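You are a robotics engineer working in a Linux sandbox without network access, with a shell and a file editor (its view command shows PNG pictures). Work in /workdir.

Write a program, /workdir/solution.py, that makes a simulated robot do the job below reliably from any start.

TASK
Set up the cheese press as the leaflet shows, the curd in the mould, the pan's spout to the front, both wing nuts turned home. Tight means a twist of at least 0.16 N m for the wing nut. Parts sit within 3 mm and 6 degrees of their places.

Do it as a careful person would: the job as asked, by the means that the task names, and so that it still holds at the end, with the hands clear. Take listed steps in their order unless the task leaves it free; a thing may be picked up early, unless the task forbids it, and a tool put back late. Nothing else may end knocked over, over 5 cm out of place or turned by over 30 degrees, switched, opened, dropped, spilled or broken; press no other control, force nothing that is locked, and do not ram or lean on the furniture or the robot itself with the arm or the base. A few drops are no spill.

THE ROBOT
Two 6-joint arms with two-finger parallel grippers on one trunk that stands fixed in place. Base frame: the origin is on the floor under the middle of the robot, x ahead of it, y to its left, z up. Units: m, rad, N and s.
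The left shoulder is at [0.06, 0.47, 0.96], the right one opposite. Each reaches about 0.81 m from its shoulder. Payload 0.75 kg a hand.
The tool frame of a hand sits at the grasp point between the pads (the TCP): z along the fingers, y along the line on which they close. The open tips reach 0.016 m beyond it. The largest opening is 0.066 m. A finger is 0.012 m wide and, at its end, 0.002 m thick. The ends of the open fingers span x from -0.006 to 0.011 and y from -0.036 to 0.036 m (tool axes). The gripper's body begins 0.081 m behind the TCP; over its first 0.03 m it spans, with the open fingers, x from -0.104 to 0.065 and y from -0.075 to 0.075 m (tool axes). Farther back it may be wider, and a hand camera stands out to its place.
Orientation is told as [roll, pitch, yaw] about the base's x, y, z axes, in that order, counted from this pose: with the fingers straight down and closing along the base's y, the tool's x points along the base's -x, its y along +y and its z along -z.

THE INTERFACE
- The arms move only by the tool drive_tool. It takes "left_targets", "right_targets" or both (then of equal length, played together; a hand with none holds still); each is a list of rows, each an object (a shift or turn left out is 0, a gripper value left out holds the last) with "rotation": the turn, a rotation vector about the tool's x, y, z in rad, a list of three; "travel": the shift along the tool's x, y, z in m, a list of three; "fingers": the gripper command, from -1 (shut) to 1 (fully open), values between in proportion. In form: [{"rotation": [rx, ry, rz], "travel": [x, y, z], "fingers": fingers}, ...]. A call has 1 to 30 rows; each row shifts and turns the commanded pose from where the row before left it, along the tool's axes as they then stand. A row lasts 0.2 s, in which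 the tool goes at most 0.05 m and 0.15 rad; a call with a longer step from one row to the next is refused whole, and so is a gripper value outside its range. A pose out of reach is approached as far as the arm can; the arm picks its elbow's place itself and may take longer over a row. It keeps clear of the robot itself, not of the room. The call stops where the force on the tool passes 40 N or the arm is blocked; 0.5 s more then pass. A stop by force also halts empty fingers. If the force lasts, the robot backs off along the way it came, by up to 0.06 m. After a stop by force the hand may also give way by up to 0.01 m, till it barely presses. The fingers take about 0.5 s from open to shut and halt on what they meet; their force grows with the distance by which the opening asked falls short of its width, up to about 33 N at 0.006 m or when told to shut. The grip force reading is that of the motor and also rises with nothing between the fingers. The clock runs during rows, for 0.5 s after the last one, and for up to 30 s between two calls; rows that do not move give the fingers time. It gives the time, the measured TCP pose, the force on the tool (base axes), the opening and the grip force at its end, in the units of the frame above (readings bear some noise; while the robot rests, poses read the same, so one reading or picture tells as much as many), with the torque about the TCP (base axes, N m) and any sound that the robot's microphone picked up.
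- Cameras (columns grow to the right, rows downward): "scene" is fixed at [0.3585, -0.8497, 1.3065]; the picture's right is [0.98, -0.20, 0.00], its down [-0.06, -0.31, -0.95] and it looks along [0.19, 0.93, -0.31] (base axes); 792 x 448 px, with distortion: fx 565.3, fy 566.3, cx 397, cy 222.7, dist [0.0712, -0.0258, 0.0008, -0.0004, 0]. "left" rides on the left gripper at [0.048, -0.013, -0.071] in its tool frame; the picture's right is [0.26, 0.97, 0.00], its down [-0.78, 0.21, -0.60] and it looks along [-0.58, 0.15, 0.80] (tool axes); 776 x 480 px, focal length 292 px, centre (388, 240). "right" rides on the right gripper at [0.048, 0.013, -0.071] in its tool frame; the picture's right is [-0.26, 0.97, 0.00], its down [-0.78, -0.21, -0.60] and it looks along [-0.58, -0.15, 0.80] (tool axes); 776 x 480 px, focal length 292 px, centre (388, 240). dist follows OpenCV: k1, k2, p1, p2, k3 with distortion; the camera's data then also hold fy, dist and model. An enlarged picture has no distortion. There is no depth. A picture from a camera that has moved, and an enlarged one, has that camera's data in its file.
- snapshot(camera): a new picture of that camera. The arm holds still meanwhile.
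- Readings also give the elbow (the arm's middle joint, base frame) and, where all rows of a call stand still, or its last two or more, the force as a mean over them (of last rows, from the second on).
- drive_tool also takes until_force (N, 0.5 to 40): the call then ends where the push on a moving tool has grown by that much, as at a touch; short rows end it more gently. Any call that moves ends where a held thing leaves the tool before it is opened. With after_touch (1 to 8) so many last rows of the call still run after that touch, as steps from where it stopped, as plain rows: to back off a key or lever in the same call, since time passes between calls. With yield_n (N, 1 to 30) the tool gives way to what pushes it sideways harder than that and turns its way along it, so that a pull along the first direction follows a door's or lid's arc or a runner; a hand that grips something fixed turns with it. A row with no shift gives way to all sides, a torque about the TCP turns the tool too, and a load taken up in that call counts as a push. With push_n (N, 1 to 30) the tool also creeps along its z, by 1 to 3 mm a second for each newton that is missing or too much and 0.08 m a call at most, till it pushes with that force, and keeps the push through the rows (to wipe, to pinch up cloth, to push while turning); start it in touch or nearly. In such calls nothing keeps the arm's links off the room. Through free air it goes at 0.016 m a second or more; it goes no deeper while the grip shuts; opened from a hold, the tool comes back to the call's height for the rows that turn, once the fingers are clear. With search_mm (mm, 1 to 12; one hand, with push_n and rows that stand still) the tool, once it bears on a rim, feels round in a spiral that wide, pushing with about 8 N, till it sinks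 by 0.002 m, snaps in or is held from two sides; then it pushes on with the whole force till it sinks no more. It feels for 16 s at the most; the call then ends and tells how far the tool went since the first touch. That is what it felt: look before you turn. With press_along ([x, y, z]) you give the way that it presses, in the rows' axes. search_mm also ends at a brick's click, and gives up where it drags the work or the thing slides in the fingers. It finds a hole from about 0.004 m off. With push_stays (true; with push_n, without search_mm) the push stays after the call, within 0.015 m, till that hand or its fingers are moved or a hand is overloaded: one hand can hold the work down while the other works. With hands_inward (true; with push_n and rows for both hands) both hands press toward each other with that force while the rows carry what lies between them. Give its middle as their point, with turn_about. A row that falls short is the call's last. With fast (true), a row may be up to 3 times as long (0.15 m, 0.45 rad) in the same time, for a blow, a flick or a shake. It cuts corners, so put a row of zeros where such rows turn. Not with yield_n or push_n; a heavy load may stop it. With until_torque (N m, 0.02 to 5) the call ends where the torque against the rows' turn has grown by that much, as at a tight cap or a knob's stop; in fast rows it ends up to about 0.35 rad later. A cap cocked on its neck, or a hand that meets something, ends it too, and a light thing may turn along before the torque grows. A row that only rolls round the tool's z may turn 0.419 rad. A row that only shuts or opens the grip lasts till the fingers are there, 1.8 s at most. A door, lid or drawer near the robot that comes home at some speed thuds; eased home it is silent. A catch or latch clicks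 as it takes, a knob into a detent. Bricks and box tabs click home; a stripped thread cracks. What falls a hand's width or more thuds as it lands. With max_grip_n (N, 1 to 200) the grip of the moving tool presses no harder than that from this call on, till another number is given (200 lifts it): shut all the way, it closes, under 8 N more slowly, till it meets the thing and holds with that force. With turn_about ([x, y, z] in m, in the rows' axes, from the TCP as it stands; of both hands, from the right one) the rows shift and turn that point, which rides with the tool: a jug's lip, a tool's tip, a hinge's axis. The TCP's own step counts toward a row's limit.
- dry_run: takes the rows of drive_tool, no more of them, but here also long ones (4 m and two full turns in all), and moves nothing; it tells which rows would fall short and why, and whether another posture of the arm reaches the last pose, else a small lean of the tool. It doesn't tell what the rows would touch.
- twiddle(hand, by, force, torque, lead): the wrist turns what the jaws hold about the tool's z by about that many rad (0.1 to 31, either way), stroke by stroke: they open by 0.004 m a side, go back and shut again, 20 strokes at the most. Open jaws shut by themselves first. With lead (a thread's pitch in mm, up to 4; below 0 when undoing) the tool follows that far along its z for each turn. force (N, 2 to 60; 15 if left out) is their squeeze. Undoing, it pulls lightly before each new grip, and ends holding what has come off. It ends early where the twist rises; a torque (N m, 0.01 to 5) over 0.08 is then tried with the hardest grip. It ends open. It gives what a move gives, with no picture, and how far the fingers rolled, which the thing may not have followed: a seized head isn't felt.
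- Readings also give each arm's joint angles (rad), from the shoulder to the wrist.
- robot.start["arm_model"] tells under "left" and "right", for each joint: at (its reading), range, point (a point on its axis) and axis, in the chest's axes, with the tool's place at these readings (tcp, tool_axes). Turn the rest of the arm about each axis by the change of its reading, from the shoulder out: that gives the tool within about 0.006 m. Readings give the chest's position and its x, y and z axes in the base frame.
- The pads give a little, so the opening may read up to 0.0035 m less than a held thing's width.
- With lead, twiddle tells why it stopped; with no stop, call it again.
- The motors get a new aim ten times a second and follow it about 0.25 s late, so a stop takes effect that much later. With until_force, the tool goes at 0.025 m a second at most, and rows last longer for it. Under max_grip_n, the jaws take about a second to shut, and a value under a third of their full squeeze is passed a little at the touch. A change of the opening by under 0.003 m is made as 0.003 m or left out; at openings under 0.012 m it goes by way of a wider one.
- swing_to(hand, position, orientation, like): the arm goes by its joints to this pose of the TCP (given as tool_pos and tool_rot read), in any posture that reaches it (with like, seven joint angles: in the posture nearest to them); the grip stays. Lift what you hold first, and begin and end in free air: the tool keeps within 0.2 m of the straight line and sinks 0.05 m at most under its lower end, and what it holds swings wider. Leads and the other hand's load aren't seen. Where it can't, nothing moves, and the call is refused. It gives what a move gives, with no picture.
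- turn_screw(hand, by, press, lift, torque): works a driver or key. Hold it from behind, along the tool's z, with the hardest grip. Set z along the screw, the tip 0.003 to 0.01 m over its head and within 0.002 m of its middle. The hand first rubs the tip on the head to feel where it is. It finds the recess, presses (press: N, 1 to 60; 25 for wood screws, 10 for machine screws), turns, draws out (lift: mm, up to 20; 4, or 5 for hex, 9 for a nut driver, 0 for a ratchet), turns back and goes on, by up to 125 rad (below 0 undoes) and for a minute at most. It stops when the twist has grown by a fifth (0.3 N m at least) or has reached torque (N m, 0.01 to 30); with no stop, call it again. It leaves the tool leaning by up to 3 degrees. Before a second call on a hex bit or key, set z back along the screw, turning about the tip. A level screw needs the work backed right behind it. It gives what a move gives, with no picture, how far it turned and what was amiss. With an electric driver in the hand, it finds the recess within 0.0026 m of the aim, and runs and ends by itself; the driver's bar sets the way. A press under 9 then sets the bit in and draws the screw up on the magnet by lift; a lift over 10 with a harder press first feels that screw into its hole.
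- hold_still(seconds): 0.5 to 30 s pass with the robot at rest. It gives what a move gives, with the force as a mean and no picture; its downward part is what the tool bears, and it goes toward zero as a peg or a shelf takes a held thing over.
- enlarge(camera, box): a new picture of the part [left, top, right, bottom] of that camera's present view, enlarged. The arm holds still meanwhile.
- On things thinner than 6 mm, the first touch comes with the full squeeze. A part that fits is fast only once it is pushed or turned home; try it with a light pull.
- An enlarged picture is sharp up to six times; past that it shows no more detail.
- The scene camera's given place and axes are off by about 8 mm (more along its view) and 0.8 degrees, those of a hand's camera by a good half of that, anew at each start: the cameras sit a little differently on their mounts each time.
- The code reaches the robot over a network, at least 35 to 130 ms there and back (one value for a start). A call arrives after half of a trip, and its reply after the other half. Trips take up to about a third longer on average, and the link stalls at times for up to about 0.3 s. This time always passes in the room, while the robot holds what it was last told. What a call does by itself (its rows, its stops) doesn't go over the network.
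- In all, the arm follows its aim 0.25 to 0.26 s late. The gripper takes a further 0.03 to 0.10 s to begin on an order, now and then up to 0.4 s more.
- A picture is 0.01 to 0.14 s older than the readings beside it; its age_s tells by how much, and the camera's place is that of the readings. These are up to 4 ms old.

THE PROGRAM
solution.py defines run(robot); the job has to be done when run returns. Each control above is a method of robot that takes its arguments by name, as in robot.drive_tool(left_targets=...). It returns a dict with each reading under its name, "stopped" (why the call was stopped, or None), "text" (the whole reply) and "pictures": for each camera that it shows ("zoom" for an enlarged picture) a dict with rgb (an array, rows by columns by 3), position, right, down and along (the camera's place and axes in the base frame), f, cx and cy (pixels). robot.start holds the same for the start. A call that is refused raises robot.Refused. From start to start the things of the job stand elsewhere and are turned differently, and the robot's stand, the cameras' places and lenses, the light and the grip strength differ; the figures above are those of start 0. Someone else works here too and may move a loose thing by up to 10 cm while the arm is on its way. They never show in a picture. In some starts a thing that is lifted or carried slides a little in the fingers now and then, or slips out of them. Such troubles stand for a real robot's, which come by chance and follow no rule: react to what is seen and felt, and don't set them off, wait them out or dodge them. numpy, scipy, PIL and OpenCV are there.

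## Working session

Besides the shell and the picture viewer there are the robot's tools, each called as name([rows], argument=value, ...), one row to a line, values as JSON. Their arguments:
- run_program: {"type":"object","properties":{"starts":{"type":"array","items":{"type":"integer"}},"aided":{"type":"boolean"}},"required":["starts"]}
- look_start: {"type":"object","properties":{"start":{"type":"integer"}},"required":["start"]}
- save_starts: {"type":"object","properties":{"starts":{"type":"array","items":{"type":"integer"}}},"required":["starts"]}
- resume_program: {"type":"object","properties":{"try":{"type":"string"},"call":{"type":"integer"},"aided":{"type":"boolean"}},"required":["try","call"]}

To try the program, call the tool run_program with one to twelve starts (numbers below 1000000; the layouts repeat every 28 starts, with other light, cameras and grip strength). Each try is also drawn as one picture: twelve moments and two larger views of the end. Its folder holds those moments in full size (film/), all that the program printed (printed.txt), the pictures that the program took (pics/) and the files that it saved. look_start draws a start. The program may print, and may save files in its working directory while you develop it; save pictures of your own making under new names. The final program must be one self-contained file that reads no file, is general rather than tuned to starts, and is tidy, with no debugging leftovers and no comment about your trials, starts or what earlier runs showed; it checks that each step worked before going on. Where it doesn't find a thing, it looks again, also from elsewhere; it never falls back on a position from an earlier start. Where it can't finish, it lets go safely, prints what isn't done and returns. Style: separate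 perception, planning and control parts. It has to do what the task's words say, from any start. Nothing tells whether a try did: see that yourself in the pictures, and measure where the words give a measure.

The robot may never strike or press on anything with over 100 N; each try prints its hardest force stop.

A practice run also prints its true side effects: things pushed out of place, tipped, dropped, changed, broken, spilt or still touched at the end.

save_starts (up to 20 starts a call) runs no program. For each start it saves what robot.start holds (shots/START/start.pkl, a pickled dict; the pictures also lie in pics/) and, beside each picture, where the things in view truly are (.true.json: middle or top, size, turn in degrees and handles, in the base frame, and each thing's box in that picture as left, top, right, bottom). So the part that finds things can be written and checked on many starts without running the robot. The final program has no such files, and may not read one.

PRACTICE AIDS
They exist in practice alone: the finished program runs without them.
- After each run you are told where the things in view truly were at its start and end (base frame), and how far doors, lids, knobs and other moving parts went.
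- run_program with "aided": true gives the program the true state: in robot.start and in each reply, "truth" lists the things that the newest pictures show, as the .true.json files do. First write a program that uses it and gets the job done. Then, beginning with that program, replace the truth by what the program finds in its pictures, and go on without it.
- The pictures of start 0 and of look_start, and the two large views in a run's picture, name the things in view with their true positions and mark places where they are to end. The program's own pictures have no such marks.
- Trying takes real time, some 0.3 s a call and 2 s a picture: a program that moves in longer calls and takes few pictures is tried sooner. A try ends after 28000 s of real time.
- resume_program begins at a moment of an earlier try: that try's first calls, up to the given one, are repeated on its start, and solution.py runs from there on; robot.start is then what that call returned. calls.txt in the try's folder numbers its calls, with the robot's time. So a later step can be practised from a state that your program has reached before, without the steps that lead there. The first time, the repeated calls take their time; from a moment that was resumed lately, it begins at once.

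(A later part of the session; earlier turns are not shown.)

```bash
cd /workdir; ls; wc -l src/*; cat /tmp/d1.txt /tmp/d2.txt | head -150; ps aux | grep t23 | head
```

```text
__pycache__
ba.py
calall.py
dev.py
exp
m1.py
m2.py
m3.py
m4.py
m5.py
m6.py
mk.sh
mkcal.py
pics
runs
sheet.py
shots
solution.py
src
start0
sv.py
t1.py
t10.py
t11.py
t12.py
t13.py
t14.py
t15.py
t16.py
t17.py
t18.py
t19.py
t2.py
t20.py
t21.py
t22.py
t23.py
t24.py
t3.py
t4.py
t5.py
t6.py
t7.py
t8.py
t9.py
truth_all.txt
util.py
  327 src/a_geometry.py
   94 src/b_models.py
  158 src/c_vision.py
  146 src/d_calibration.py
   80 src/e_search.py
  108 src/f_world.py
  109 src/kin0.py
  134 src/m_control.py
   21 src/tap.txt
 1177 total
0 66s boa 0:.80,1:.65/.00 bas 0:.70/.25 gri 0:.59/.00 fol 0:.68/.00 pan 0:.56/.13 cur 0:.56/.25 bar 0:.80/.14 mou 1:.57/.26 nut 0:.65,1:.56/.31 pus 0:.67/.16 was MISS,MISS/.22 spr 0:.64,2:.46/.29
2 58s boa 0:.83,1:.73/.18 bas 0:.59/.24 gri 0:.50/.00 fol 0:.56/.00 pan 0:.49/.12 cur 0:.53/.18 bar 0:.80/.16 mou 2:.47/.45 nut 0:.63,1:.60/.25 pus 0:.66/.18 was 0:.68,1:.61/.27 spr 0:.63,6:.64/.38
1 62s boa 0:.87,1:.69/.23 bas 0:.67/.13 gri 0:.59/.00 fol 0:.63/.00 pan 0:.57/.17 cur 0:.58/.25 bar 0:.88/.16 mou 3:.57/.60 nut 1:.52,0:.61/.25 pus 0:.68/.13 was 0:.72,1:.66/.24 spr 0:.68,1:.66/.38
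3 56s boa 1:.74,0:.76/.12 bas 0:.70/.18 gri 0:.65/.00 fol 0:.71/.00 pan 0:.60/.15 cur 0:.59/.25 bar 0:.80/.17 mou 1:.60/.25 nut 1:.64,0:.59/.28 pus 0:.65/.27 was 1:.63,0:.65/.24 spr 0:.67,1:.66/.38
agent     4446  0.0  0.0   4320  2696 ?        S    08:42   0:00 grep t23
```

```bash
cd /workdir; cat src/a_geometry.py src/b_models.py
```

```text
"""Sets up the cheese press as its leaflet shows.

The file has these parts:
  GEOMETRY    poses, the arms' kinematics and the shapes of the hand and of the parts
  PERCEPTION  calibration of the arms and cameras, finding and measuring the parts
  PLANNING    grasps, regrasps, free paths and a working place for the press
  CONTROL     precise moves of the soft arms
  THE JOB     the leaflet's steps, each checked before the next

Lengths are in metres, but in millimetres in the tables of shapes. A pose is a 4 x 4 matrix.
"""
import copy
import functools
import itertools
import math
from dataclasses import dataclass, field

import cv2
import numpy as np
from numpy.linalg import norm
from scipy.ndimage import distance_transform_edt, map_coordinates
from scipy.sparse.csgraph import dijkstra
from scipy.spatial import ConvexHull
from scipy.spatial.distance import cdist
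from scipy.spatial.transform import Rotation

# ======================================================================================
# GEOMETRY
# ======================================================================================

MM = 0.001
DEG = math.pi / 180
X, Y, Z = np.eye(3)
HOME = np.eye(4)


class Trouble(Exception):
    """A step did not work."""


def unit(v):
    return v / np.maximum(norm(v, axis=-1, keepdims=True), 1e-12)


def wrap(angle, period=2 * math.pi):
    return (angle + period / 2) % period - period / 2


def shift(offset):
    offset = np.asarray(offset, float)
    pose = np.tile(HOME, offset.shape[:-1] + (1, 1))
    pose[..., :3, 3] = offset
    return pose


def turn(axis, angle=1.0):
    vector = np.asarray(angle, float)[..., None] * axis
    pose = np.tile(HOME, vector.shape[:-1] + (1, 1))
    pose[..., :3, :3] = Rotation.from_rotvec(vector.reshape(-1, 3)).as_matrix().reshape(pose[..., :3, :3].shape)
    return pose


def nudge(step):
    """The pose of a shift and a rotation vector."""
    return shift(step[..., :3]) @ turn(step[..., 3:])


def difference(a, b):
    """The shift and the rotation vector that lead from pose a to pose b, in the axes of a."""
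    step = invert(a) @ b
    spin = Rotation.from_matrix(step[..., :3, :3].reshape(-1, 3, 3)).as_rotvec()
    return np.concatenate([step[..., :3, 3], spin.reshape(step.shape[:-2] + (3,))], -1)


def invert(pose):
    inverse = np.zeros_like(pose)
    inverse[..., :3, :3] = np.swapaxes(pose[..., :3, :3], -1, -2)
    inverse[..., :3, 3:] = -inverse[..., :3, :3] @ pose[..., :3, 3:]
    inverse[..., 3, 3] = 1
    return inverse


def carry(pose, points):
    """Takes points from the frame of a pose to the frame in which the pose is given."""
    points = np.asarray(points, float)
    if points.ndim == 1:
        return pose[..., :3, :3] @ points + pose[..., :3, 3]
    return points @ np.swapaxes(pose[..., :3, :3], -1, -2) + pose[..., None, :3, 3]


def place_of(pose):
    return pose[..., :3, 3]


def heading(pose, axis=0):
    return np.arctan2(pose[..., 1, axis], pose[..., 0, axis])


def slant(pose):
    """The angle between the z axis of a pose and the vertical."""
    return np.arccos(np.clip(pose[..., 2, 2], -1, 1))


def leaning(azimuth, lean, spin=0.0):
    """A hand whose fingers point down, lean toward an azimuth and are spun about their length."""
    return turn(Z, azimuth) @ turn(Y, math.pi - np.asarray(lean)) @ turn(Z, spin)


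def combinations(*values):
    return [grid.ravel() for grid in np.meshgrid(*values, indexing="ij")]


def circle(count):
    return np.arange(count) * 2 * math.pi / count


# ---- Kinematics: waist, shoulder, elbow, forearm roll, wrist bend, wrist roll ----------

UPPER_ARM = np.array([0.05955, 0.0, 0.3])
FOREARM = 0.3
WRIST_TO_TCP = 0.1997
JOINT_RANGE = np.array([[-3.054, -1.815, 0.035, -3.054, -1.832, -3.054],
                        [3.054, 1.221, 3.106, 3.054, 2.199, 3.054]])


def link_poses(shoulder, q):
    """The poses of the upper arm, the forearm, the wrist and the tool."""
    upper = shift(shoulder) @ turn(Z, q[..., 0]) @ turn(Y, q[..., 1])
    fore = upper @ shift(UPPER_ARM) @ turn(Y, q[..., 2])
    wrist = fore @ shift(FOREARM * Z) @ turn(Z, q[..., 3]) @ turn(Y, q[..., 4])
    return upper, fore, wrist, wrist @ turn(Z, q[..., 5]) @ shift(WRIST_TO_TCP * Z)


def tool_pose(shoulder, q):
    return link_poses(shoulder, q)[3]


def joint_angles(shoulder, tool):
    """The posture with the elbow up that gives a tool pose; NaN where it is out of reach."""
    wrist = place_of(tool) - WRIST_TO_TCP * tool[..., :3, 2] - shoulder
    upper, crook = norm(UPPER_ARM), math.atan2(UPPER_ARM[0], UPPER_ARM[2])
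    cosine = ((wrist ** 2).sum(-1) - upper ** 2 - FOREARM ** 2) / (2 * upper * FOREARM)
    bend = np.arccos(np.clip(cosine, -1, 1))
    waist = np.arctan2(wrist[..., 1], wrist[..., 0])
    lift = (np.arctan2(norm(wrist[..., :2], axis=-1), wrist[..., 2]) - crook
            - np.arctan2(FOREARM * np.sin(bend), upper + FOREARM * np.cos(bend)))
    rest = invert(turn(Z, waist) @ turn(Y, lift + bend + crook)) @ tool
    q = np.stack([waist, lift, bend + crook, np.arctan2(rest[..., 1, 2], rest[..., 0, 2]),
                  slant(rest), np.arctan2(rest[..., 2, 1], -rest[..., 2, 0])], -1)
    return np.where((abs(cosine) < 1)[..., None], q, np.nan)


# ---- Solids: each tells its edges, what it hides and how far points are from it --------

def along_lines(starts, ends, step):
    """Points along line segments, and the direction at each."""
    counts = np.maximum(1, np.round(norm(ends - starts, axis=1) / step)).astype(int)
    line = np.repeat(np.arange(len(starts)), counts)
    share = (np.arange(len(line)) - np.repeat(np.cumsum(counts) - counts, counts) + 0.5) / counts[line]
    return starts[line] + share[:, None] * (ends - starts)[line], unit(ends - starts)[line]


def along_ring(radius, centre, step):
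    angle = circle(max(12, round(2 * math.pi * radius / step)))
    outward = np.stack([np.cos(angle), np.sin(angle), 0 * angle], 1)
    return centre + radius * outward, np.cross(Z, outward)


def joined(pieces):
    return tuple(np.concatenate(column) for column in zip(*pieces))


class Lathe:
    """A solid turned about an upright axis; the profile lists (r, z) anticlockwise."""

    def __init__(self, profile, at=(0, 0, 0)):
        self.a = np.array(profile, float) * MM
        self.b = np.roll(self.a, -1, axis=0)
        self.at = np.array(at, float) * MM
        self.corners = np.concatenate([along_ring(r, self.at + z * Z, 1)[0] for r, z in self.a])

    def edges(self, eye, step):
        pieces = [along_ring(r, self.at + z * Z, step) for r, z in self.a if r > 0]
        eye = eye - self.at
        for (r0, z0), (r1, z1) in zip(self.a, self.b):
            if z1 - z0 > 2 * MM and r0 + r1 > 0:
                cosine = (r0 + (r1 - r0) * (eye[2] - z0) / (z1 - z0)) / max(norm(eye[:2]), 1e-9)
                if abs(cosine) < 1:
                    angle = math.atan2(eye[1], eye[0]) + np.array([-1, 1]) * math.acos(cosine)
                    out = np.stack([np.cos(angle), np.sin(angle), 0 * angle], 1)
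                    pieces.append(along_lines(self.at + r0 * out + z0 * Z, self.at + r1 * out + z1 * Z, step))
        return joined(pieces)

    def skin(self, step):
        """Points all over the surface."""
        profile = np.r_[self.a, along_lines(self.a, self.b, step)[0]]
        return np.concatenate([along_ring(r, self.at + z * Z, step)[0] for r, z in profile if r > 0])

    def entry(self, eye, rays):
        """The multiple of each ray at which it first meets the solid."""
        eye = eye - self.at
        (r0, z0), (r1, z1) = self.a.T[:, :, None], self.b.T[:, :, None]
        rise, flare = np.where(z1 == z0, 1e-7, z1 - z0), r1 - r0
        u0, u1 = r0 * rise + flare * (eye[2] - z0), flare * rays[:, 2]
        a = rise ** 2 * (rays[:, :2] ** 2).sum(1) - u1 ** 2
        b = rise ** 2 * (rays[:, :2] @ eye[:2]) - u0 * u1
        c = rise ** 2 * (eye[:2] @ eye[:2]) - u0 ** 2
        with np.errstate(all="ignore"):
            t = (np.array([-1, 1])[:, None, None] * np.sqrt(b * b - a * c) - b) / a
            t = np.where(z1 == z0, (z0 - eye[2]) / rays[:, 2], t)
            r = np.hypot(eye[0] + t * rays[:, 0], eye[1] + t * rays[:, 1])
            share = ((r - r0) * flare + (eye[2] + t * rays[:, 2] - z0) * rise) / (flare ** 2 + rise ** 2)
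            return np.where((t > 0) & (share >= 0) & (share <= 1) & (r0 + r1 > 0), t, np.inf).min((0, 1))

    def distance(self, points):
        points = points - self.at
        r, z = np.hypot(points[:, 0], points[:, 1]), points[:, 2]
        nearest, inside = np.full(len(r), np.inf), np.zeros(len(r), bool)
        for (r0, z0), (r1, z1) in zip(self.a, self.b):
            if r0 + r1 > 0:
                dr, dz = r1 - r0, z1 - z0
                share = np.clip(((r - r0) * dr + (z - z0) * dz) / (dr * dr + dz * dz), 0, 1)
                nearest = np.minimum(nearest, np.hypot(r - r0 - share * dr, z - z0 - share * dz))
                if dz:
                    inside ^= ((z0 > z) != (z1 > z)) & (r < r0 + dr * (z - z0) / dz)
        return np.where(inside, -nearest, nearest)


class Hull:
    """A convex solid round the given corners."""

    def __init__(self, corners):
        self.corners = np.array(corners, float) * MM
        hull = ConvexHull(self.corners)
        self.planes = np.unique(hull.equations.round(7), axis=0)
        ends, normals = [], []
        for face, neighbours in enumerate(hull.neighbors):
            for corner, other in enumerate(neighbours):
                pair = hull.equations[[face, other], :3]
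                if other > face and pair[0] @ pair[1] < 0.9999:
                    ends.append(self.corners[np.delete(hull.simplices[face], corner)])
                    normals.append(pair)
        self.ends, self.normals = np.array(ends), np.array(normals)
        self.sharp = (self.normals[:, 0] * self.normals[:, 1]).sum(1) < math.cos(50 * DEG)

    def edges(self, eye, step):
        facing = np.einsum("efi,ei->ef", self.normals, eye - self.ends[:, 0]) > 0
        shown = (facing[:, 0] != facing[:, 1]) | (facing[:, 0] & self.sharp)
        return along_lines(self.ends[shown, 0], self.ends[shown, 1], step)

    def skin(self, step):
        spans = zip(self.corners.min(0), self.corners.max(0))
        grid = np.stack(combinations(*[np.arange(low + step / 2, high, step) for low, high in spans]), 1)
        heights = grid @ self.planes[:, :3].T + self.planes[:, 3]
        near = (heights < 0).all(1)[:, None] & (heights > -step)
        faces = (grid[:, None] - heights[..., None] * self.planes[:, :3])[near]
        faces = faces[self.distance(faces) < 1e-6]
        return np.r_[self.corners, along_lines(self.ends[:, 0], self.ends[:, 1], step)[0], faces]

    def entry(self, eye, rays):
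        speed = self.planes[:, :3] @ rays.T
        t = -(self.planes @ np.append(eye, 1))[:, None] / np.where(speed == 0, 1e-12, speed)
        first, last = np.where(speed < 0, t, 0).max(0), np.where(speed >= 0, t, np.inf).min(0)
        return np.where(first < last, first, np.inf)

    def distance(self, points):
        return (self.planes[:, :3] @ points.T + self.planes[:, 3:]).max(0)


def box(xs, ys, zs):
    return Hull(list(itertools.product(xs, ys, zs)))


def slab(length, width, z0, z1, rounding):
    arc = [(length / 2 - rounding * (1 - math.cos(a)), width / 2 - rounding * (1 - math.sin(a)))
           for a in np.linspace(0, math.pi / 2, 4)]
    return Hull([(x * i, y * j, z) for x, y in arc for i in (-1, 1) for j in (-1, 1) for z in (z0, z1)])


class Placed:
    """A solid or a shape at a pose."""

    def __init__(self, shape, pose):
        self.shape, self.pose, self.inverse = shape, pose, invert(pose)
        self.corners = carry(pose, shape.corners)

    def edges(self, eye, step):
        points, directions = self.shape.edges(carry(self.inverse, eye), step)
        return carry(self.pose, points), directions @ self.pose[:3, :3].T

    def entry(self, eye, rays):
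        return self.shape.entry(carry(self.inverse, eye), rays @ self.pose[:3, :3])

    def distance(self, points):
        return self.shape.distance(carry(self.inverse, points))


class Shape:
    """Solids that make one body, with the rims of drilled holes as (radius, x, y, z)."""

    def __init__(self, *solids, holes=()):
        self.solids, self.holes = solids, np.array(holes, float) * MM
        self.corners = np.concatenate([solid.corners for solid in solids])
        self.low, self.high = self.corners.min(0), self.corners.max(0)
        self.centre = (self.low + self.high) / 2
        self.radius = norm(self.corners - self.centre, axis=1).max()

    def edges(self, eye, step):
        return joined([solid.edges(eye, step) for solid in self.solids]
                      + [along_ring(hole[0], hole[1:], step) for hole in self.holes])

    def entry(self, eye, rays):
        first = np.full(len(rays), np.inf)
        near = norm(np.cross(unit(rays), self.centre - eye), axis=1) < self.radius
        if near.any():
            first[near] = np.min([solid.entry(eye, rays[near]) for solid in self.solids], 0)
        return first

    def distance(self, points):
        return np.min([solid.distance(points) for solid in self.solids], 0)

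    def skin(self, step):
        return np.concatenate([solid.skin(step) for solid in self.solids])

    def hull(self):
        return Hull(self.corners / MM)


# ---- The hand, in the tool frame --------------------------------------------------------

FULL_OPENING = 0.066
PICTURE_SIZE, FOCAL_LENGTH = np.array([776, 480]), 292.0
CAMERA_MOUNT = {"left": nudge(np.array([0.04806, -0.01282, -0.07036, -0.54401, -0.4187, 1.26392])),
                "right": nudge(np.array([0.04806, 0.01274, -0.07101, -0.44755, -0.5824, 1.75929]))}
FINGER_TIP = np.array([3.9, 0, 16.1]) * MM

# A finger's corners as (x, distance out from the jaw, z).
FINGER_BLADE = ([(x, out, 16.1) for x in (-1.1, 8.9) for out in (0, 2)]
                + [(x, out, -40) for x in (-21.3, 19.6) for out in (5.6, 26.2)])
FINGER_ROOT = [(x, out, z) for x, z in ((-21, -38), (19, -38), (-28, -62), (31, -52), (22, -84), (-26, -84))
               for out in (5, 33)]
FINGER_EDGES = np.array([[(8.59, 2.05, 16.1), (18.04, 21.88, -30)], [(8.9, 0, 16.1), (17.53, 5.05, -30)],
                         [(-1.12, 0, 16.06), (-21.27, 5.52, -40)], [(8.9, 0, 16.1), (-1.12, 0, 16.06)],
                         [(2.35, 1.88, -1.25), (7.74, 5.05, -30)], [(2.35, 1.88, -1.25), (-11.16, 5.52, -40)]])
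HAND_BODY = [box((-30, 28), (-75, 75), (-110, -81)), box((-105, -45), (-23, 23), (-132, -81)),
             box((42, 65), (-26, 26), (-100, -72)), box((-45, 30), (-30, 30), (-200, -110))]


def both_fingers(corners, opening):
    return [(np.array(corners) + [0, opening / MM / 2, 0]) * [1, side, 1] for side in (1, -1)]


@functools.lru_cache(64)
def fingers_shape(opening):
    return Shape(*[Hull(corners) for piece in (FINGER_BLADE, FINGER_ROOT) for corners in both_fingers(piece, opening)])


class FingerEdges:
    """The sharp edges of the open fingers, which the hand's camera always sees."""
    centre, radius = np.array([0, 0, -0.01]), 0.04

    def __init__(self, opening):
        self.lines = np.concatenate(both_fingers(FINGER_EDGES, opening)) * MM

    def edges(self, _eye, step):
        return along_lines(self.lines[:, 0], self.lines[:, 1], step)

    @staticmethod
    def entry(_eye, rays):
        return np.full(len(rays), np.inf)


# ---- The parts; each stands on the origin of its frame ----------------------------------

ROD_X, ROD_TOP, BASE_TOP = 0.095, 0.235, 0.028
WING = [(8, 3.3), (18, 8), (23, 17), (23, 20.5), (19.3, 24), (15.4, 23.7), (8, 14.2)]

PLINTH = slab(240, 160, 2, 28, 12)
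RODS = [Lathe([(0, 0), (7.2, 0), (7.2, 6.5), (3.8, 6.5), (3.8, 206), (3, 207), (0, 207)], (x, 0, 28)) for x in (-95, 95)]
PEGS = [Lathe([(0, 0), (3.5, 0), (3.5, 7), (1.5, 9.5), (0, 9.5)], (x, y, 28)) for x in (-45.7, 45.7) for y in (-45.7, 45.7)]
RESTS = Shape(*[box((-18, 18), (y - 8, y + 8), (10, 18)) for y in (-20, -85)])
STAKES = Shape(*[Lathe([(0, 0), (3.5, 0), (3.5, 16), (0, 16)], (0, y, 10)) for y in (50, 110)])
UPRIGHT, ON_ITS_SIDE, UPSIDE_DOWN = turn(X, np.array([0, 90, 180]) * DEG)


@dataclass(eq=False)
class Kind:
    """A kind of thing. Its shape repeats after a turn by the period (0: round), and if reversible, upside down."""
    name: str
    material: str
    shape: Shape
    period: float = 0.0
    reversible: bool = False
    rests: tuple = (UPRIGHT,)


BASE = Kind("base", "wood", Shape(PLINTH, *RODS, *PEGS), math.pi)
PAN = Kind("pan", "pale", Shape(
    Lathe([(0, 0), (60, 0), (60, 18), (57.4, 18), (56.4, 16), (56.4, 3.5), (0, 3.5)]),
    box((-9, -7), (-88, -59), (5, 15)), box((7, 9), (-88, -59), (5, 15)), box((-7, 7), (-88, -59), (5, 7))), 2 * math.pi)
GRID = Kind("grid", "green", Shape(
    Lathe([(0, 0), (55.5, 0), (55.5, 5), (45, 5), (45, 11.5), (42.3, 11.5), (40.6, 9), (40.6, 5), (0, 5)]),
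    box((49, 53), (-10, 10), (5, 34))), 2 * math.pi)
MOULD = Kind("mould", "pale", Shape(Lathe([(36, 0), (39, 0), (39, 75), (36.7, 75), (36, 73)])),
             rests=(UPRIGHT, ON_ITS_SIDE))
CURD = Kind("curd", "curd", Shape(Lathe([(0, 0), (29, 0), (32, 4), (32, 51), (28, 55), (0, 55)])), reversible=True,
            rests=(UPRIGHT, ON_ITS_SIDE))
FOLLOWER = Kind("follower", "blue", Shape(Lathe([(0, 0), (35.5, 0), (35.5, 10), (9, 10), (9, 26), (7, 28), (0, 28)])))
PUSHER = Kind("pusher", "wood", Shape(
    Lathe([(11, 0), (18, 0), (18, 50), (6, 50), (6, 62), (4, 64), (0, 64), (0, 21), (9.7, 21), (9.7, 1.5)])),
    rests=(UPRIGHT, ON_ITS_SIDE))
BAR = Kind("bar", "wood", Shape(slab(232, 36, 0, 20, 6), holes=[(5, -95, 0, 20), (5, 95, 0, 20), (6.5, 0, 0, 20)]),
           math.pi, reversible=True)
SPRING = Kind("spring", "pale", Shape(Lathe([(6.3, 0.4), (8.7, 0.4), (8.7, 39.6), (6.3, 39.6)])), reversible=True,
              rests=(UPRIGHT, ON_ITS_SIDE))
WASHER = Kind("washer", "dark", Shape(Lathe([(4.25, 0), (13, 0), (13, 5), (5, 5), (4.25, 4.2)])), reversible=True)
NUT = Kind("nut", "brass", Shape(Lathe([(5, 0), (9, 0), (9, 14), (5, 14), (4.2, 13), (4.2, 1)]),
                                 *[Hull([(side * x, y, z) for x, z in WING for y in (-2, 2)]) for side in (-1, 1)]),
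           math.pi, rests=(UPRIGHT, ON_ITS_SIDE))
BOARD = Kind("board", "board", Shape(slab(270, 320, 0, 10, 15)), math.pi)
```

```bash
cd /workdir; cat src/c_vision.py src/d_calibration.py
```

```text
# ======================================================================================
# PERCEPTION
# ======================================================================================

class View:
    """A picture and the pose of the camera that took it."""

    def __init__(self, picture, pose):
        self.rgb = np.ascontiguousarray(picture["rgb"], np.uint8)
        self.focal, self.centre = picture["f"], np.array([picture["cx"], picture["cy"]]) - PIXEL_CENTRE
        self.size = np.array(self.rgb.shape[1::-1])
        self.pose = pose
        self.blockers = []
        self._blurred = {}

    @property
    def eye(self):
        return place_of(self.pose)

    def project(self, points):
        local = carry(invert(self.pose), points)
        depth = np.maximum(local[..., 2], 1e-3)
        return local[..., :2] / depth[..., None] * self.focal + self.centre, depth

    def rays(self, pixels):
        flat = (pixels - self.centre) / self.focal
        return np.concatenate([flat, np.ones_like(flat[..., :1])], -1) @ self.pose[:3, :3].T

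    def on_level(self, pixels, height):
        rays = self.rays(pixels)
        return self.eye + rays * (height - self.eye[2]) / np.minimum(rays[..., 2:], -1e-3)

    def frames(self, pixels, margin=2):
        return ((pixels >= margin) & (pixels < self.size - 1 - margin)).all(-1)

    def shows(self, points, bodies=()):
        """Which points lie in the picture with neither the fingers nor a body in front."""
        shown = self.frames(self.project(points)[0])
        for shape, pose in itertools.chain(self.blockers, bodies):
            if shown.any():
                eye = carry(invert(pose), self.eye)
                rays = (points[shown] - self.eye) @ pose[:3, :3]
                shown[shown] = shape.entry(eye, rays) > 1 - 0.6 * MM / norm(rays, axis=1)
        return shown

    def colours(self, pixels, blur=1.0):
        """The colours at a table of pixels."""
        level = max(0, round(2 * math.log2(blur)))
        if level not in self._blurred:
            self._blurred[level] = cv2.GaussianBlur(np.float32(self.rgb), (0, 0), 0.7 * 2 ** (level / 2))
        return cv2.remap(self._blurred[level], np.float32(pixels), None, cv2.INTER_LINEAR,
                         borderMode=cv2.BORDER_REPLICATE)


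TONES = np.float32([[0.2, 0.3, 0.1], [1.5, -1.5, 0], [0, 1.2, -1.2]]).T
PIXEL_CENTRE = 0.5


# ---- Fitting a shape's edges to pictures ----------------------------------------------

@dataclass
class EdgeTrace:
    """Contrast across the expected edges of a body, sampled along their normals."""
    gain: np.ndarray
    stride: np.ndarray
    contrast: np.ndarray
    weight: np.ndarray

    SAMPLES = 9

    def peaks(self):
        """Where contrast peaks (in strides off the expected edge), and how strongly."""
        before, here, after = self.contrast[:, :-2], self.contrast[:, 1:-1], self.contrast[:, 2:]
        peak = (here > before) & (here >= after)
        offset = np.where(peak, 0.5 * (before - after) / np.minimum(before - 2 * here + after, -1e-9), 0)
        return np.arange(1 - self.SAMPLES, self.SAMPLES) + offset, peak * here ** 2 / (here ** 2 + 0.05 ** 2)


def visible_edges(view, shape, pose, others=(), step=None):
    eye = carry(invert(pose), view.eye)
    step = step or min(shape.radius / 20, max(0.1, norm(eye - shape.centre) - shape.radius) * 12 / view.focal)
    points, directions = shape.edges(eye, step)
    points, directions = carry(pose, points), directions @ pose[:3, :3].T
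    shown = view.shows(points, [(shape, pose), *others])
    return points[shown], directions[shown]


def trace_edges(view, points, directions, pivot, reach):
    pixels, depth = view.project(points)
    tangent = view.project(points + 0.1 * MM * directions)[0] - pixels
    weight = np.minimum(1, norm(tangent, axis=1) * depth / (0.1 * MM * view.focal))
    tangent = unit(tangent)
    normal = tangent[:, ::-1] * [1, -1]
    stride = max(0.7, reach * view.focal / np.median(depth) / (EdgeTrace.SAMPLES - 1))
    across = np.arange(-EdgeTrace.SAMPLES - 1, EdgeTrace.SAMPLES + 2) * stride
    table = pixels[:, None] + across[:, None] * normal[:, None]
    colours = np.array([view.colours(table + k * max(1.5, stride) * tangent[:, None], stride) for k in (-1, 0, 1)])
    left, middle, right = colours / np.exp(np.log(colours[1] + 20).mean(1, keepdims=True)) @ TONES
    mean = (left + middle + right) / 3
    contrast = norm(mean[:, 2:] - mean[:, :-2], axis=2) - 0.5 * norm(left - right, axis=2)[:, 1:-1]
    local = np.c_[normal * view.focal, -(normal * (pixels - view.centre)).sum(1)] / depth[:, None]
    pull = local @ view.pose[:3, :3].T / stride
    gain = np.c_[pull, np.cross(points - place_of(pivot), pull)].reshape(-1, 2, 3) @ pivot[:3, :3]
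    return EdgeTrace(gain.reshape(-1, 6), stride * depth / view.focal, np.maximum(contrast, 0), weight)


def trace_body(views, shape, pose, pivot, reach, others=(), step=None):
    traces = []
    for view in views:
        points, directions = visible_edges(view, shape, pose, others, step)
        if len(points) > 5:
            traces.append(vars(trace_edges(view, points, directions, pivot, reach)).values())
    return EdgeTrace(*joined(traces)) if traces else None


def matched_edges(trace, step, tolerance):
    """For each point the offset of the most likely edge, and the trust in it."""
    offsets, strength = trace.peaks()
    likelihood = strength * np.exp(-0.5 * ((offsets - (trace.gain @ step)[:, None]) / tolerance) ** 2)
    best = likelihood.argmax(1)[:, None]
    return np.take_along_axis(offsets, best, 1)[:, 0], np.take_along_axis(likelihood, best, 1)[:, 0] * trace.weight


def best_jump(trace, spread):
    """The one of many trial steps that lays the most edges on contrast."""
    limit = np.minimum(2.5 * spread, (trace.SAMPLES - 1) / np.maximum(np.percentile(abs(trace.gain), 90, axis=0), 1e-9))
    trials = np.random.default_rng(0).uniform(-1, 1, (1200, 6)) * limit
    trials[:400] *= np.linspace(0, 1, 400)[:, None]
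    keep = slice(None, None, 1 + len(trace.gain) // 600)
    worth = np.pad(trace.contrast[keep] / (trace.contrast[keep] + 0.1) * trace.weight[keep, None], ((0, 0), (1, 1)))
    column = np.clip(np.rint(trials @ trace.gain[keep].T) + trace.SAMPLES + 1, 0, worth.shape[1] - 1).astype(int)
    return trials[worth[np.arange(len(worth)), column].sum(1).argmax()]


def fit_pose(views, shape, pose, spread, reaches, pivot=None, others=()):
    """Moves a body until its edges lie on those in the pictures.

    The spread tells how far off the pose may be along and about the axes of the pivot; the reaches how
    far edges are looked for, round by round. Returns the pose and the share of edges that were found.
    """
    pivot = shift(carry(pose, shape.centre)) if pivot is None else pivot
    spread, held = np.maximum(spread, 1e-6), invert(pivot) @ pose
    total, support = np.zeros(6), 0.0
    for number, reach in enumerate(reaches):
        moved = pivot @ nudge(total)
        trace = trace_body(views, shape, moved @ held, moved, reach, others)
        if trace is None:
            return pose, 0.0
        step = best_jump(trace, spread) if number == 0 else np.zeros(6)
        for tolerance in (2.5, 2.0, 1.5, 1.2, 1.0):
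            offset, trust = matched_edges(trace, step, tolerance)
            weighted = trace.gain.T * trust * 60 / len(trust)
            step = np.linalg.solve(weighted @ trace.gain + np.diag(spread ** -2), weighted @ offset - total / spread ** 2)
        total = difference(pivot, moved @ nudge(step))
        support = matched_edges(trace, step, 1.2)[1].sum() / trace.weight.sum()
    return pivot @ nudge(total) @ held, support


# ---- Calibration: the cameras against the fingers, the joints against the counter's speckles ----

class Shot(View):
    """A picture of a hand camera, with the joint readings at which it was taken."""

    def __init__(self, picture, arm):
        super().__init__(picture, None)
        told = shift(picture["position"])
        axes = np.stack([picture["right"], picture["down"], picture["along"]], 1)
        told[:3, :3] = Rotation.from_matrix(axes).as_matrix()
        self.arm, self.opening = arm, arm.opening
        self.reading = joint_angles(arm.shoulder, told @ invert(CAMERA_MOUNT[arm.side]))
        self.calibrate()

    def calibrate(self):
        self.tool = tool_pose(self.arm.shoulder, self.reading + self.arm.offsets)
        self.pose = self.tool @ self.arm.mount
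        self.blockers = [(fingers_shape(self.opening), self.tool)]

    def in_hand(self):
        """The same picture, with the tool frame for its world."""
        view = copy.copy(self)
        view.pose, view.blockers = self.arm.mount, [(fingers_shape(self.opening), HOME)]
        return view

    def free_of_fingers(self):
        mask = np.full(self.rgb.shape[:2], 255, np.uint8)
        for solid in fingers_shape(self.opening).solids:
            outline = self.project(carry(self.tool, solid.corners))[0].clip(-9000, 9000)
            cv2.fillConvexPoly(mask, cv2.convexHull(outline.astype(np.int32)), 0)
        return cv2.erode(mask, np.ones((7, 7), np.uint8))


def calibrate_camera(arm, shots):
    views = [shot.in_hand() for shot in shots]
    for view in views:
        view.blockers = []
    spread = np.r_[[4 * MM] * 3, [0.6 * DEG] * 3]
    fits = [fit_pose(views, FingerEdges(shots[0].opening), shift(guess * MM), spread,
                     np.array([6, 3, 1.5, 1, 0.5, 0.5]) * MM, pivot=arm.mount)
            for guess in np.r_[[[0, 0, 0]], 5 * np.eye(3), -5 * np.eye(3), np.outer([10, -10], arm.mount[:3, 2])]]
    fingers, support = max(fits, key=lambda fit: fit[1])
    arm.mount = invert(fingers) @ arm.mount
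    return support


class Chart:
    """A level patch of the workplace as a picture from straight above."""

    def __init__(self, low, high, cell):
        self.low, self.cell = np.array(low, float), cell
        rows, columns = np.ceil((np.array(high) - low) / cell).astype(int)
        self.spots = self.spot(np.stack(np.meshgrid(np.arange(columns), np.arange(rows)), -1))

    def spot(self, pixels):
        return self.low + np.asarray(pixels)[..., ::-1] * self.cell

    def pixel(self, spots):
        return ((np.asarray(spots)[..., :2] - self.low) / self.cell)[..., ::-1]

    def lookup(self, shot, height):
        """The shot's pixel for each spot on a level, and how steeply it is seen there (0: not at all)."""
        points = np.dstack([self.spots, np.full(self.spots.shape[:2], height)])
        pixels = shot.project(points)[0].astype(np.float32)
        seen = cv2.remap(shot.free_of_fingers(), pixels, None, cv2.INTER_NEAREST) > 0
        return pixels, np.float32(seen * (shot.eye[2] - height) / norm(points - shot.eye, axis=-1))


WORKPLACE = ([0.2, -0.85], [0.9, 0.85])
USUAL_COUNTER_HEIGHT = 0.91


def speckles(shot, chart, height):
    pixels, steepness = chart.lookup(shot, height)
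    grey = cv2.remap(cv2.cvtColor(shot.rgb, cv2.COLOR_RGB2GRAY), pixels, None, cv2.INTER_LINEAR)
    mask = cv2.erode(np.uint8(steepness > 0.6), np.ones((11, 11), np.uint8))
    sift = cv2.SIFT_create(2500, contrastThreshold=0.012)
    unique = {point.pt: point for point in sift.detect(grey, mask) if point.size < 8}
    points, looks = sift.compute(grey, [cv2.KeyPoint(*point.pt, point.size, 0) for point in unique.values()])
    return chart.spot(np.reshape([point.pt for point in points], (-1, 2))), looks


def common_speckles(first, second):
    """The same spots of the counter in two charts, which may lie some centimetres apart."""
    (spots_a, looks_a), (spots_b, looks_b) = first, second
    if min(len(spots_a), len(spots_b)) < 20:
        return None
    near = np.uint8(cdist(spots_a, spots_b) < 0.09)
    matches = cv2.BFMatcher().knnMatch(looks_a, looks_b, 2, near)
    pairs = np.array([(m[0].queryIdx, m[0].trainIdx) for m in matches
                      if len(m) == 2 and m[0].distance < 0.75 * m[1].distance])
    if len(pairs) < 20:
        return None
    a, b = spots_a[pairs[:, 0]], spots_b[pairs[:, 1]]
    agree = cv2.findHomography(a, b, cv2.RANSAC, 1.2 * MM)[1].ravel() > 0
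    keep = np.flatnonzero(agree)[::1 + agree.sum() // 50]
    return (a[keep], b[keep]) if agree.sum() >= 15 else None


def calibrate_joints(arms, shots):
    """Finds the joints' offsets and the counter's height; returns that height and the misfit left."""
    chart = Chart(*WORKPLACE, 1.2 * MM)
    features = [speckles(shot, chart, USUAL_COUNTER_HEIGHT) for shot in shots]
    owners, rays = [], []
    for i, j in itertools.combinations(range(len(shots)), 2):
        common = common_speckles(features[i], features[j])
        if common is not None:
            owners += [(i, j)] * len(common[0])
            rays.append([carry(invert(shots[k].pose), np.insert(spots, 2, USUAL_COUNTER_HEIGHT, axis=1))
                         for k, spots in zip((i, j), common)])
    if len(owners) < 200:
        raise Trouble("the counter shows too little pattern to calibrate the arms")
    owners, rays = np.array(owners).T, np.concatenate(rays, axis=1)
    arm_of = [arms.index(shot.arm) for shot in shots]
    shoulders, mounts = np.array([arm.shoulder for arm in arms]), np.array([arm.mount for arm in arms])
    readings = np.array([shot.reading for shot in shots])
    jitter = np.r_[[0.1 * MM] * 3, [0.5e-3] * 3]
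    spread = np.r_[0.03, np.tile(np.r_[0.02, 0.02, 0.02, 0.06, 0.03, 0.06, [0.15 * MM] * 3, [1.5e-3] * 3], len(arms)),
                   np.tile(jitter, len(shots))]

    def unpack(x):
        x = x * spread
        per_arm, per_shot = x[1:1 + 12 * len(arms)].reshape(-1, 12), x[1 + 12 * len(arms):].reshape(-1, 6)
        return USUAL_COUNTER_HEIGHT + x[0], per_arm[:, :6], mounts @ nudge(per_arm[:, 6:]), nudge(per_shot)

    def gaps(x):
        height, offsets, cameras, shakes = unpack(x)
        poses = (tool_pose(shoulders[arm_of], readings + offsets[arm_of]) @ cameras[arm_of] @ shakes)[owners]
        ways = np.einsum("...ij,...j->...i", poses[..., :3, :3], rays)
        spots = poses[..., :2, 3] + ways[..., :2] * (height - poses[..., 2:3, 3]) / ways[..., 2:]
        return spots[0] - spots[1]

    x = np.zeros(len(spread))
    for tolerance in np.array([40, 10, 4, 2, 1, 0.6, 0.6, 0.6]) * MM:
        gap = gaps(x)
        weight = np.repeat(1 / (1 + (gap ** 2).sum(1) / tolerance ** 2) / tolerance, 2)
        slope = np.stack([(gaps(x + step) - gap).ravel() * 1e3 for step in 1e-3 * np.eye(len(x))], 1) * weight[:, None]
        x -= np.linalg.solve(slope.T @ slope + np.eye(len(x)), slope.T @ (gap.ravel() * weight) + x)
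    height, offsets, cameras, _ = unpack(x)
    for arm, offset, camera in zip(arms, offsets, cameras):
        arm.offsets, arm.mount = offset, camera
    for shot in shots:
        shot.calibrate()
    return height, np.median(norm(gaps(x), axis=1))
```

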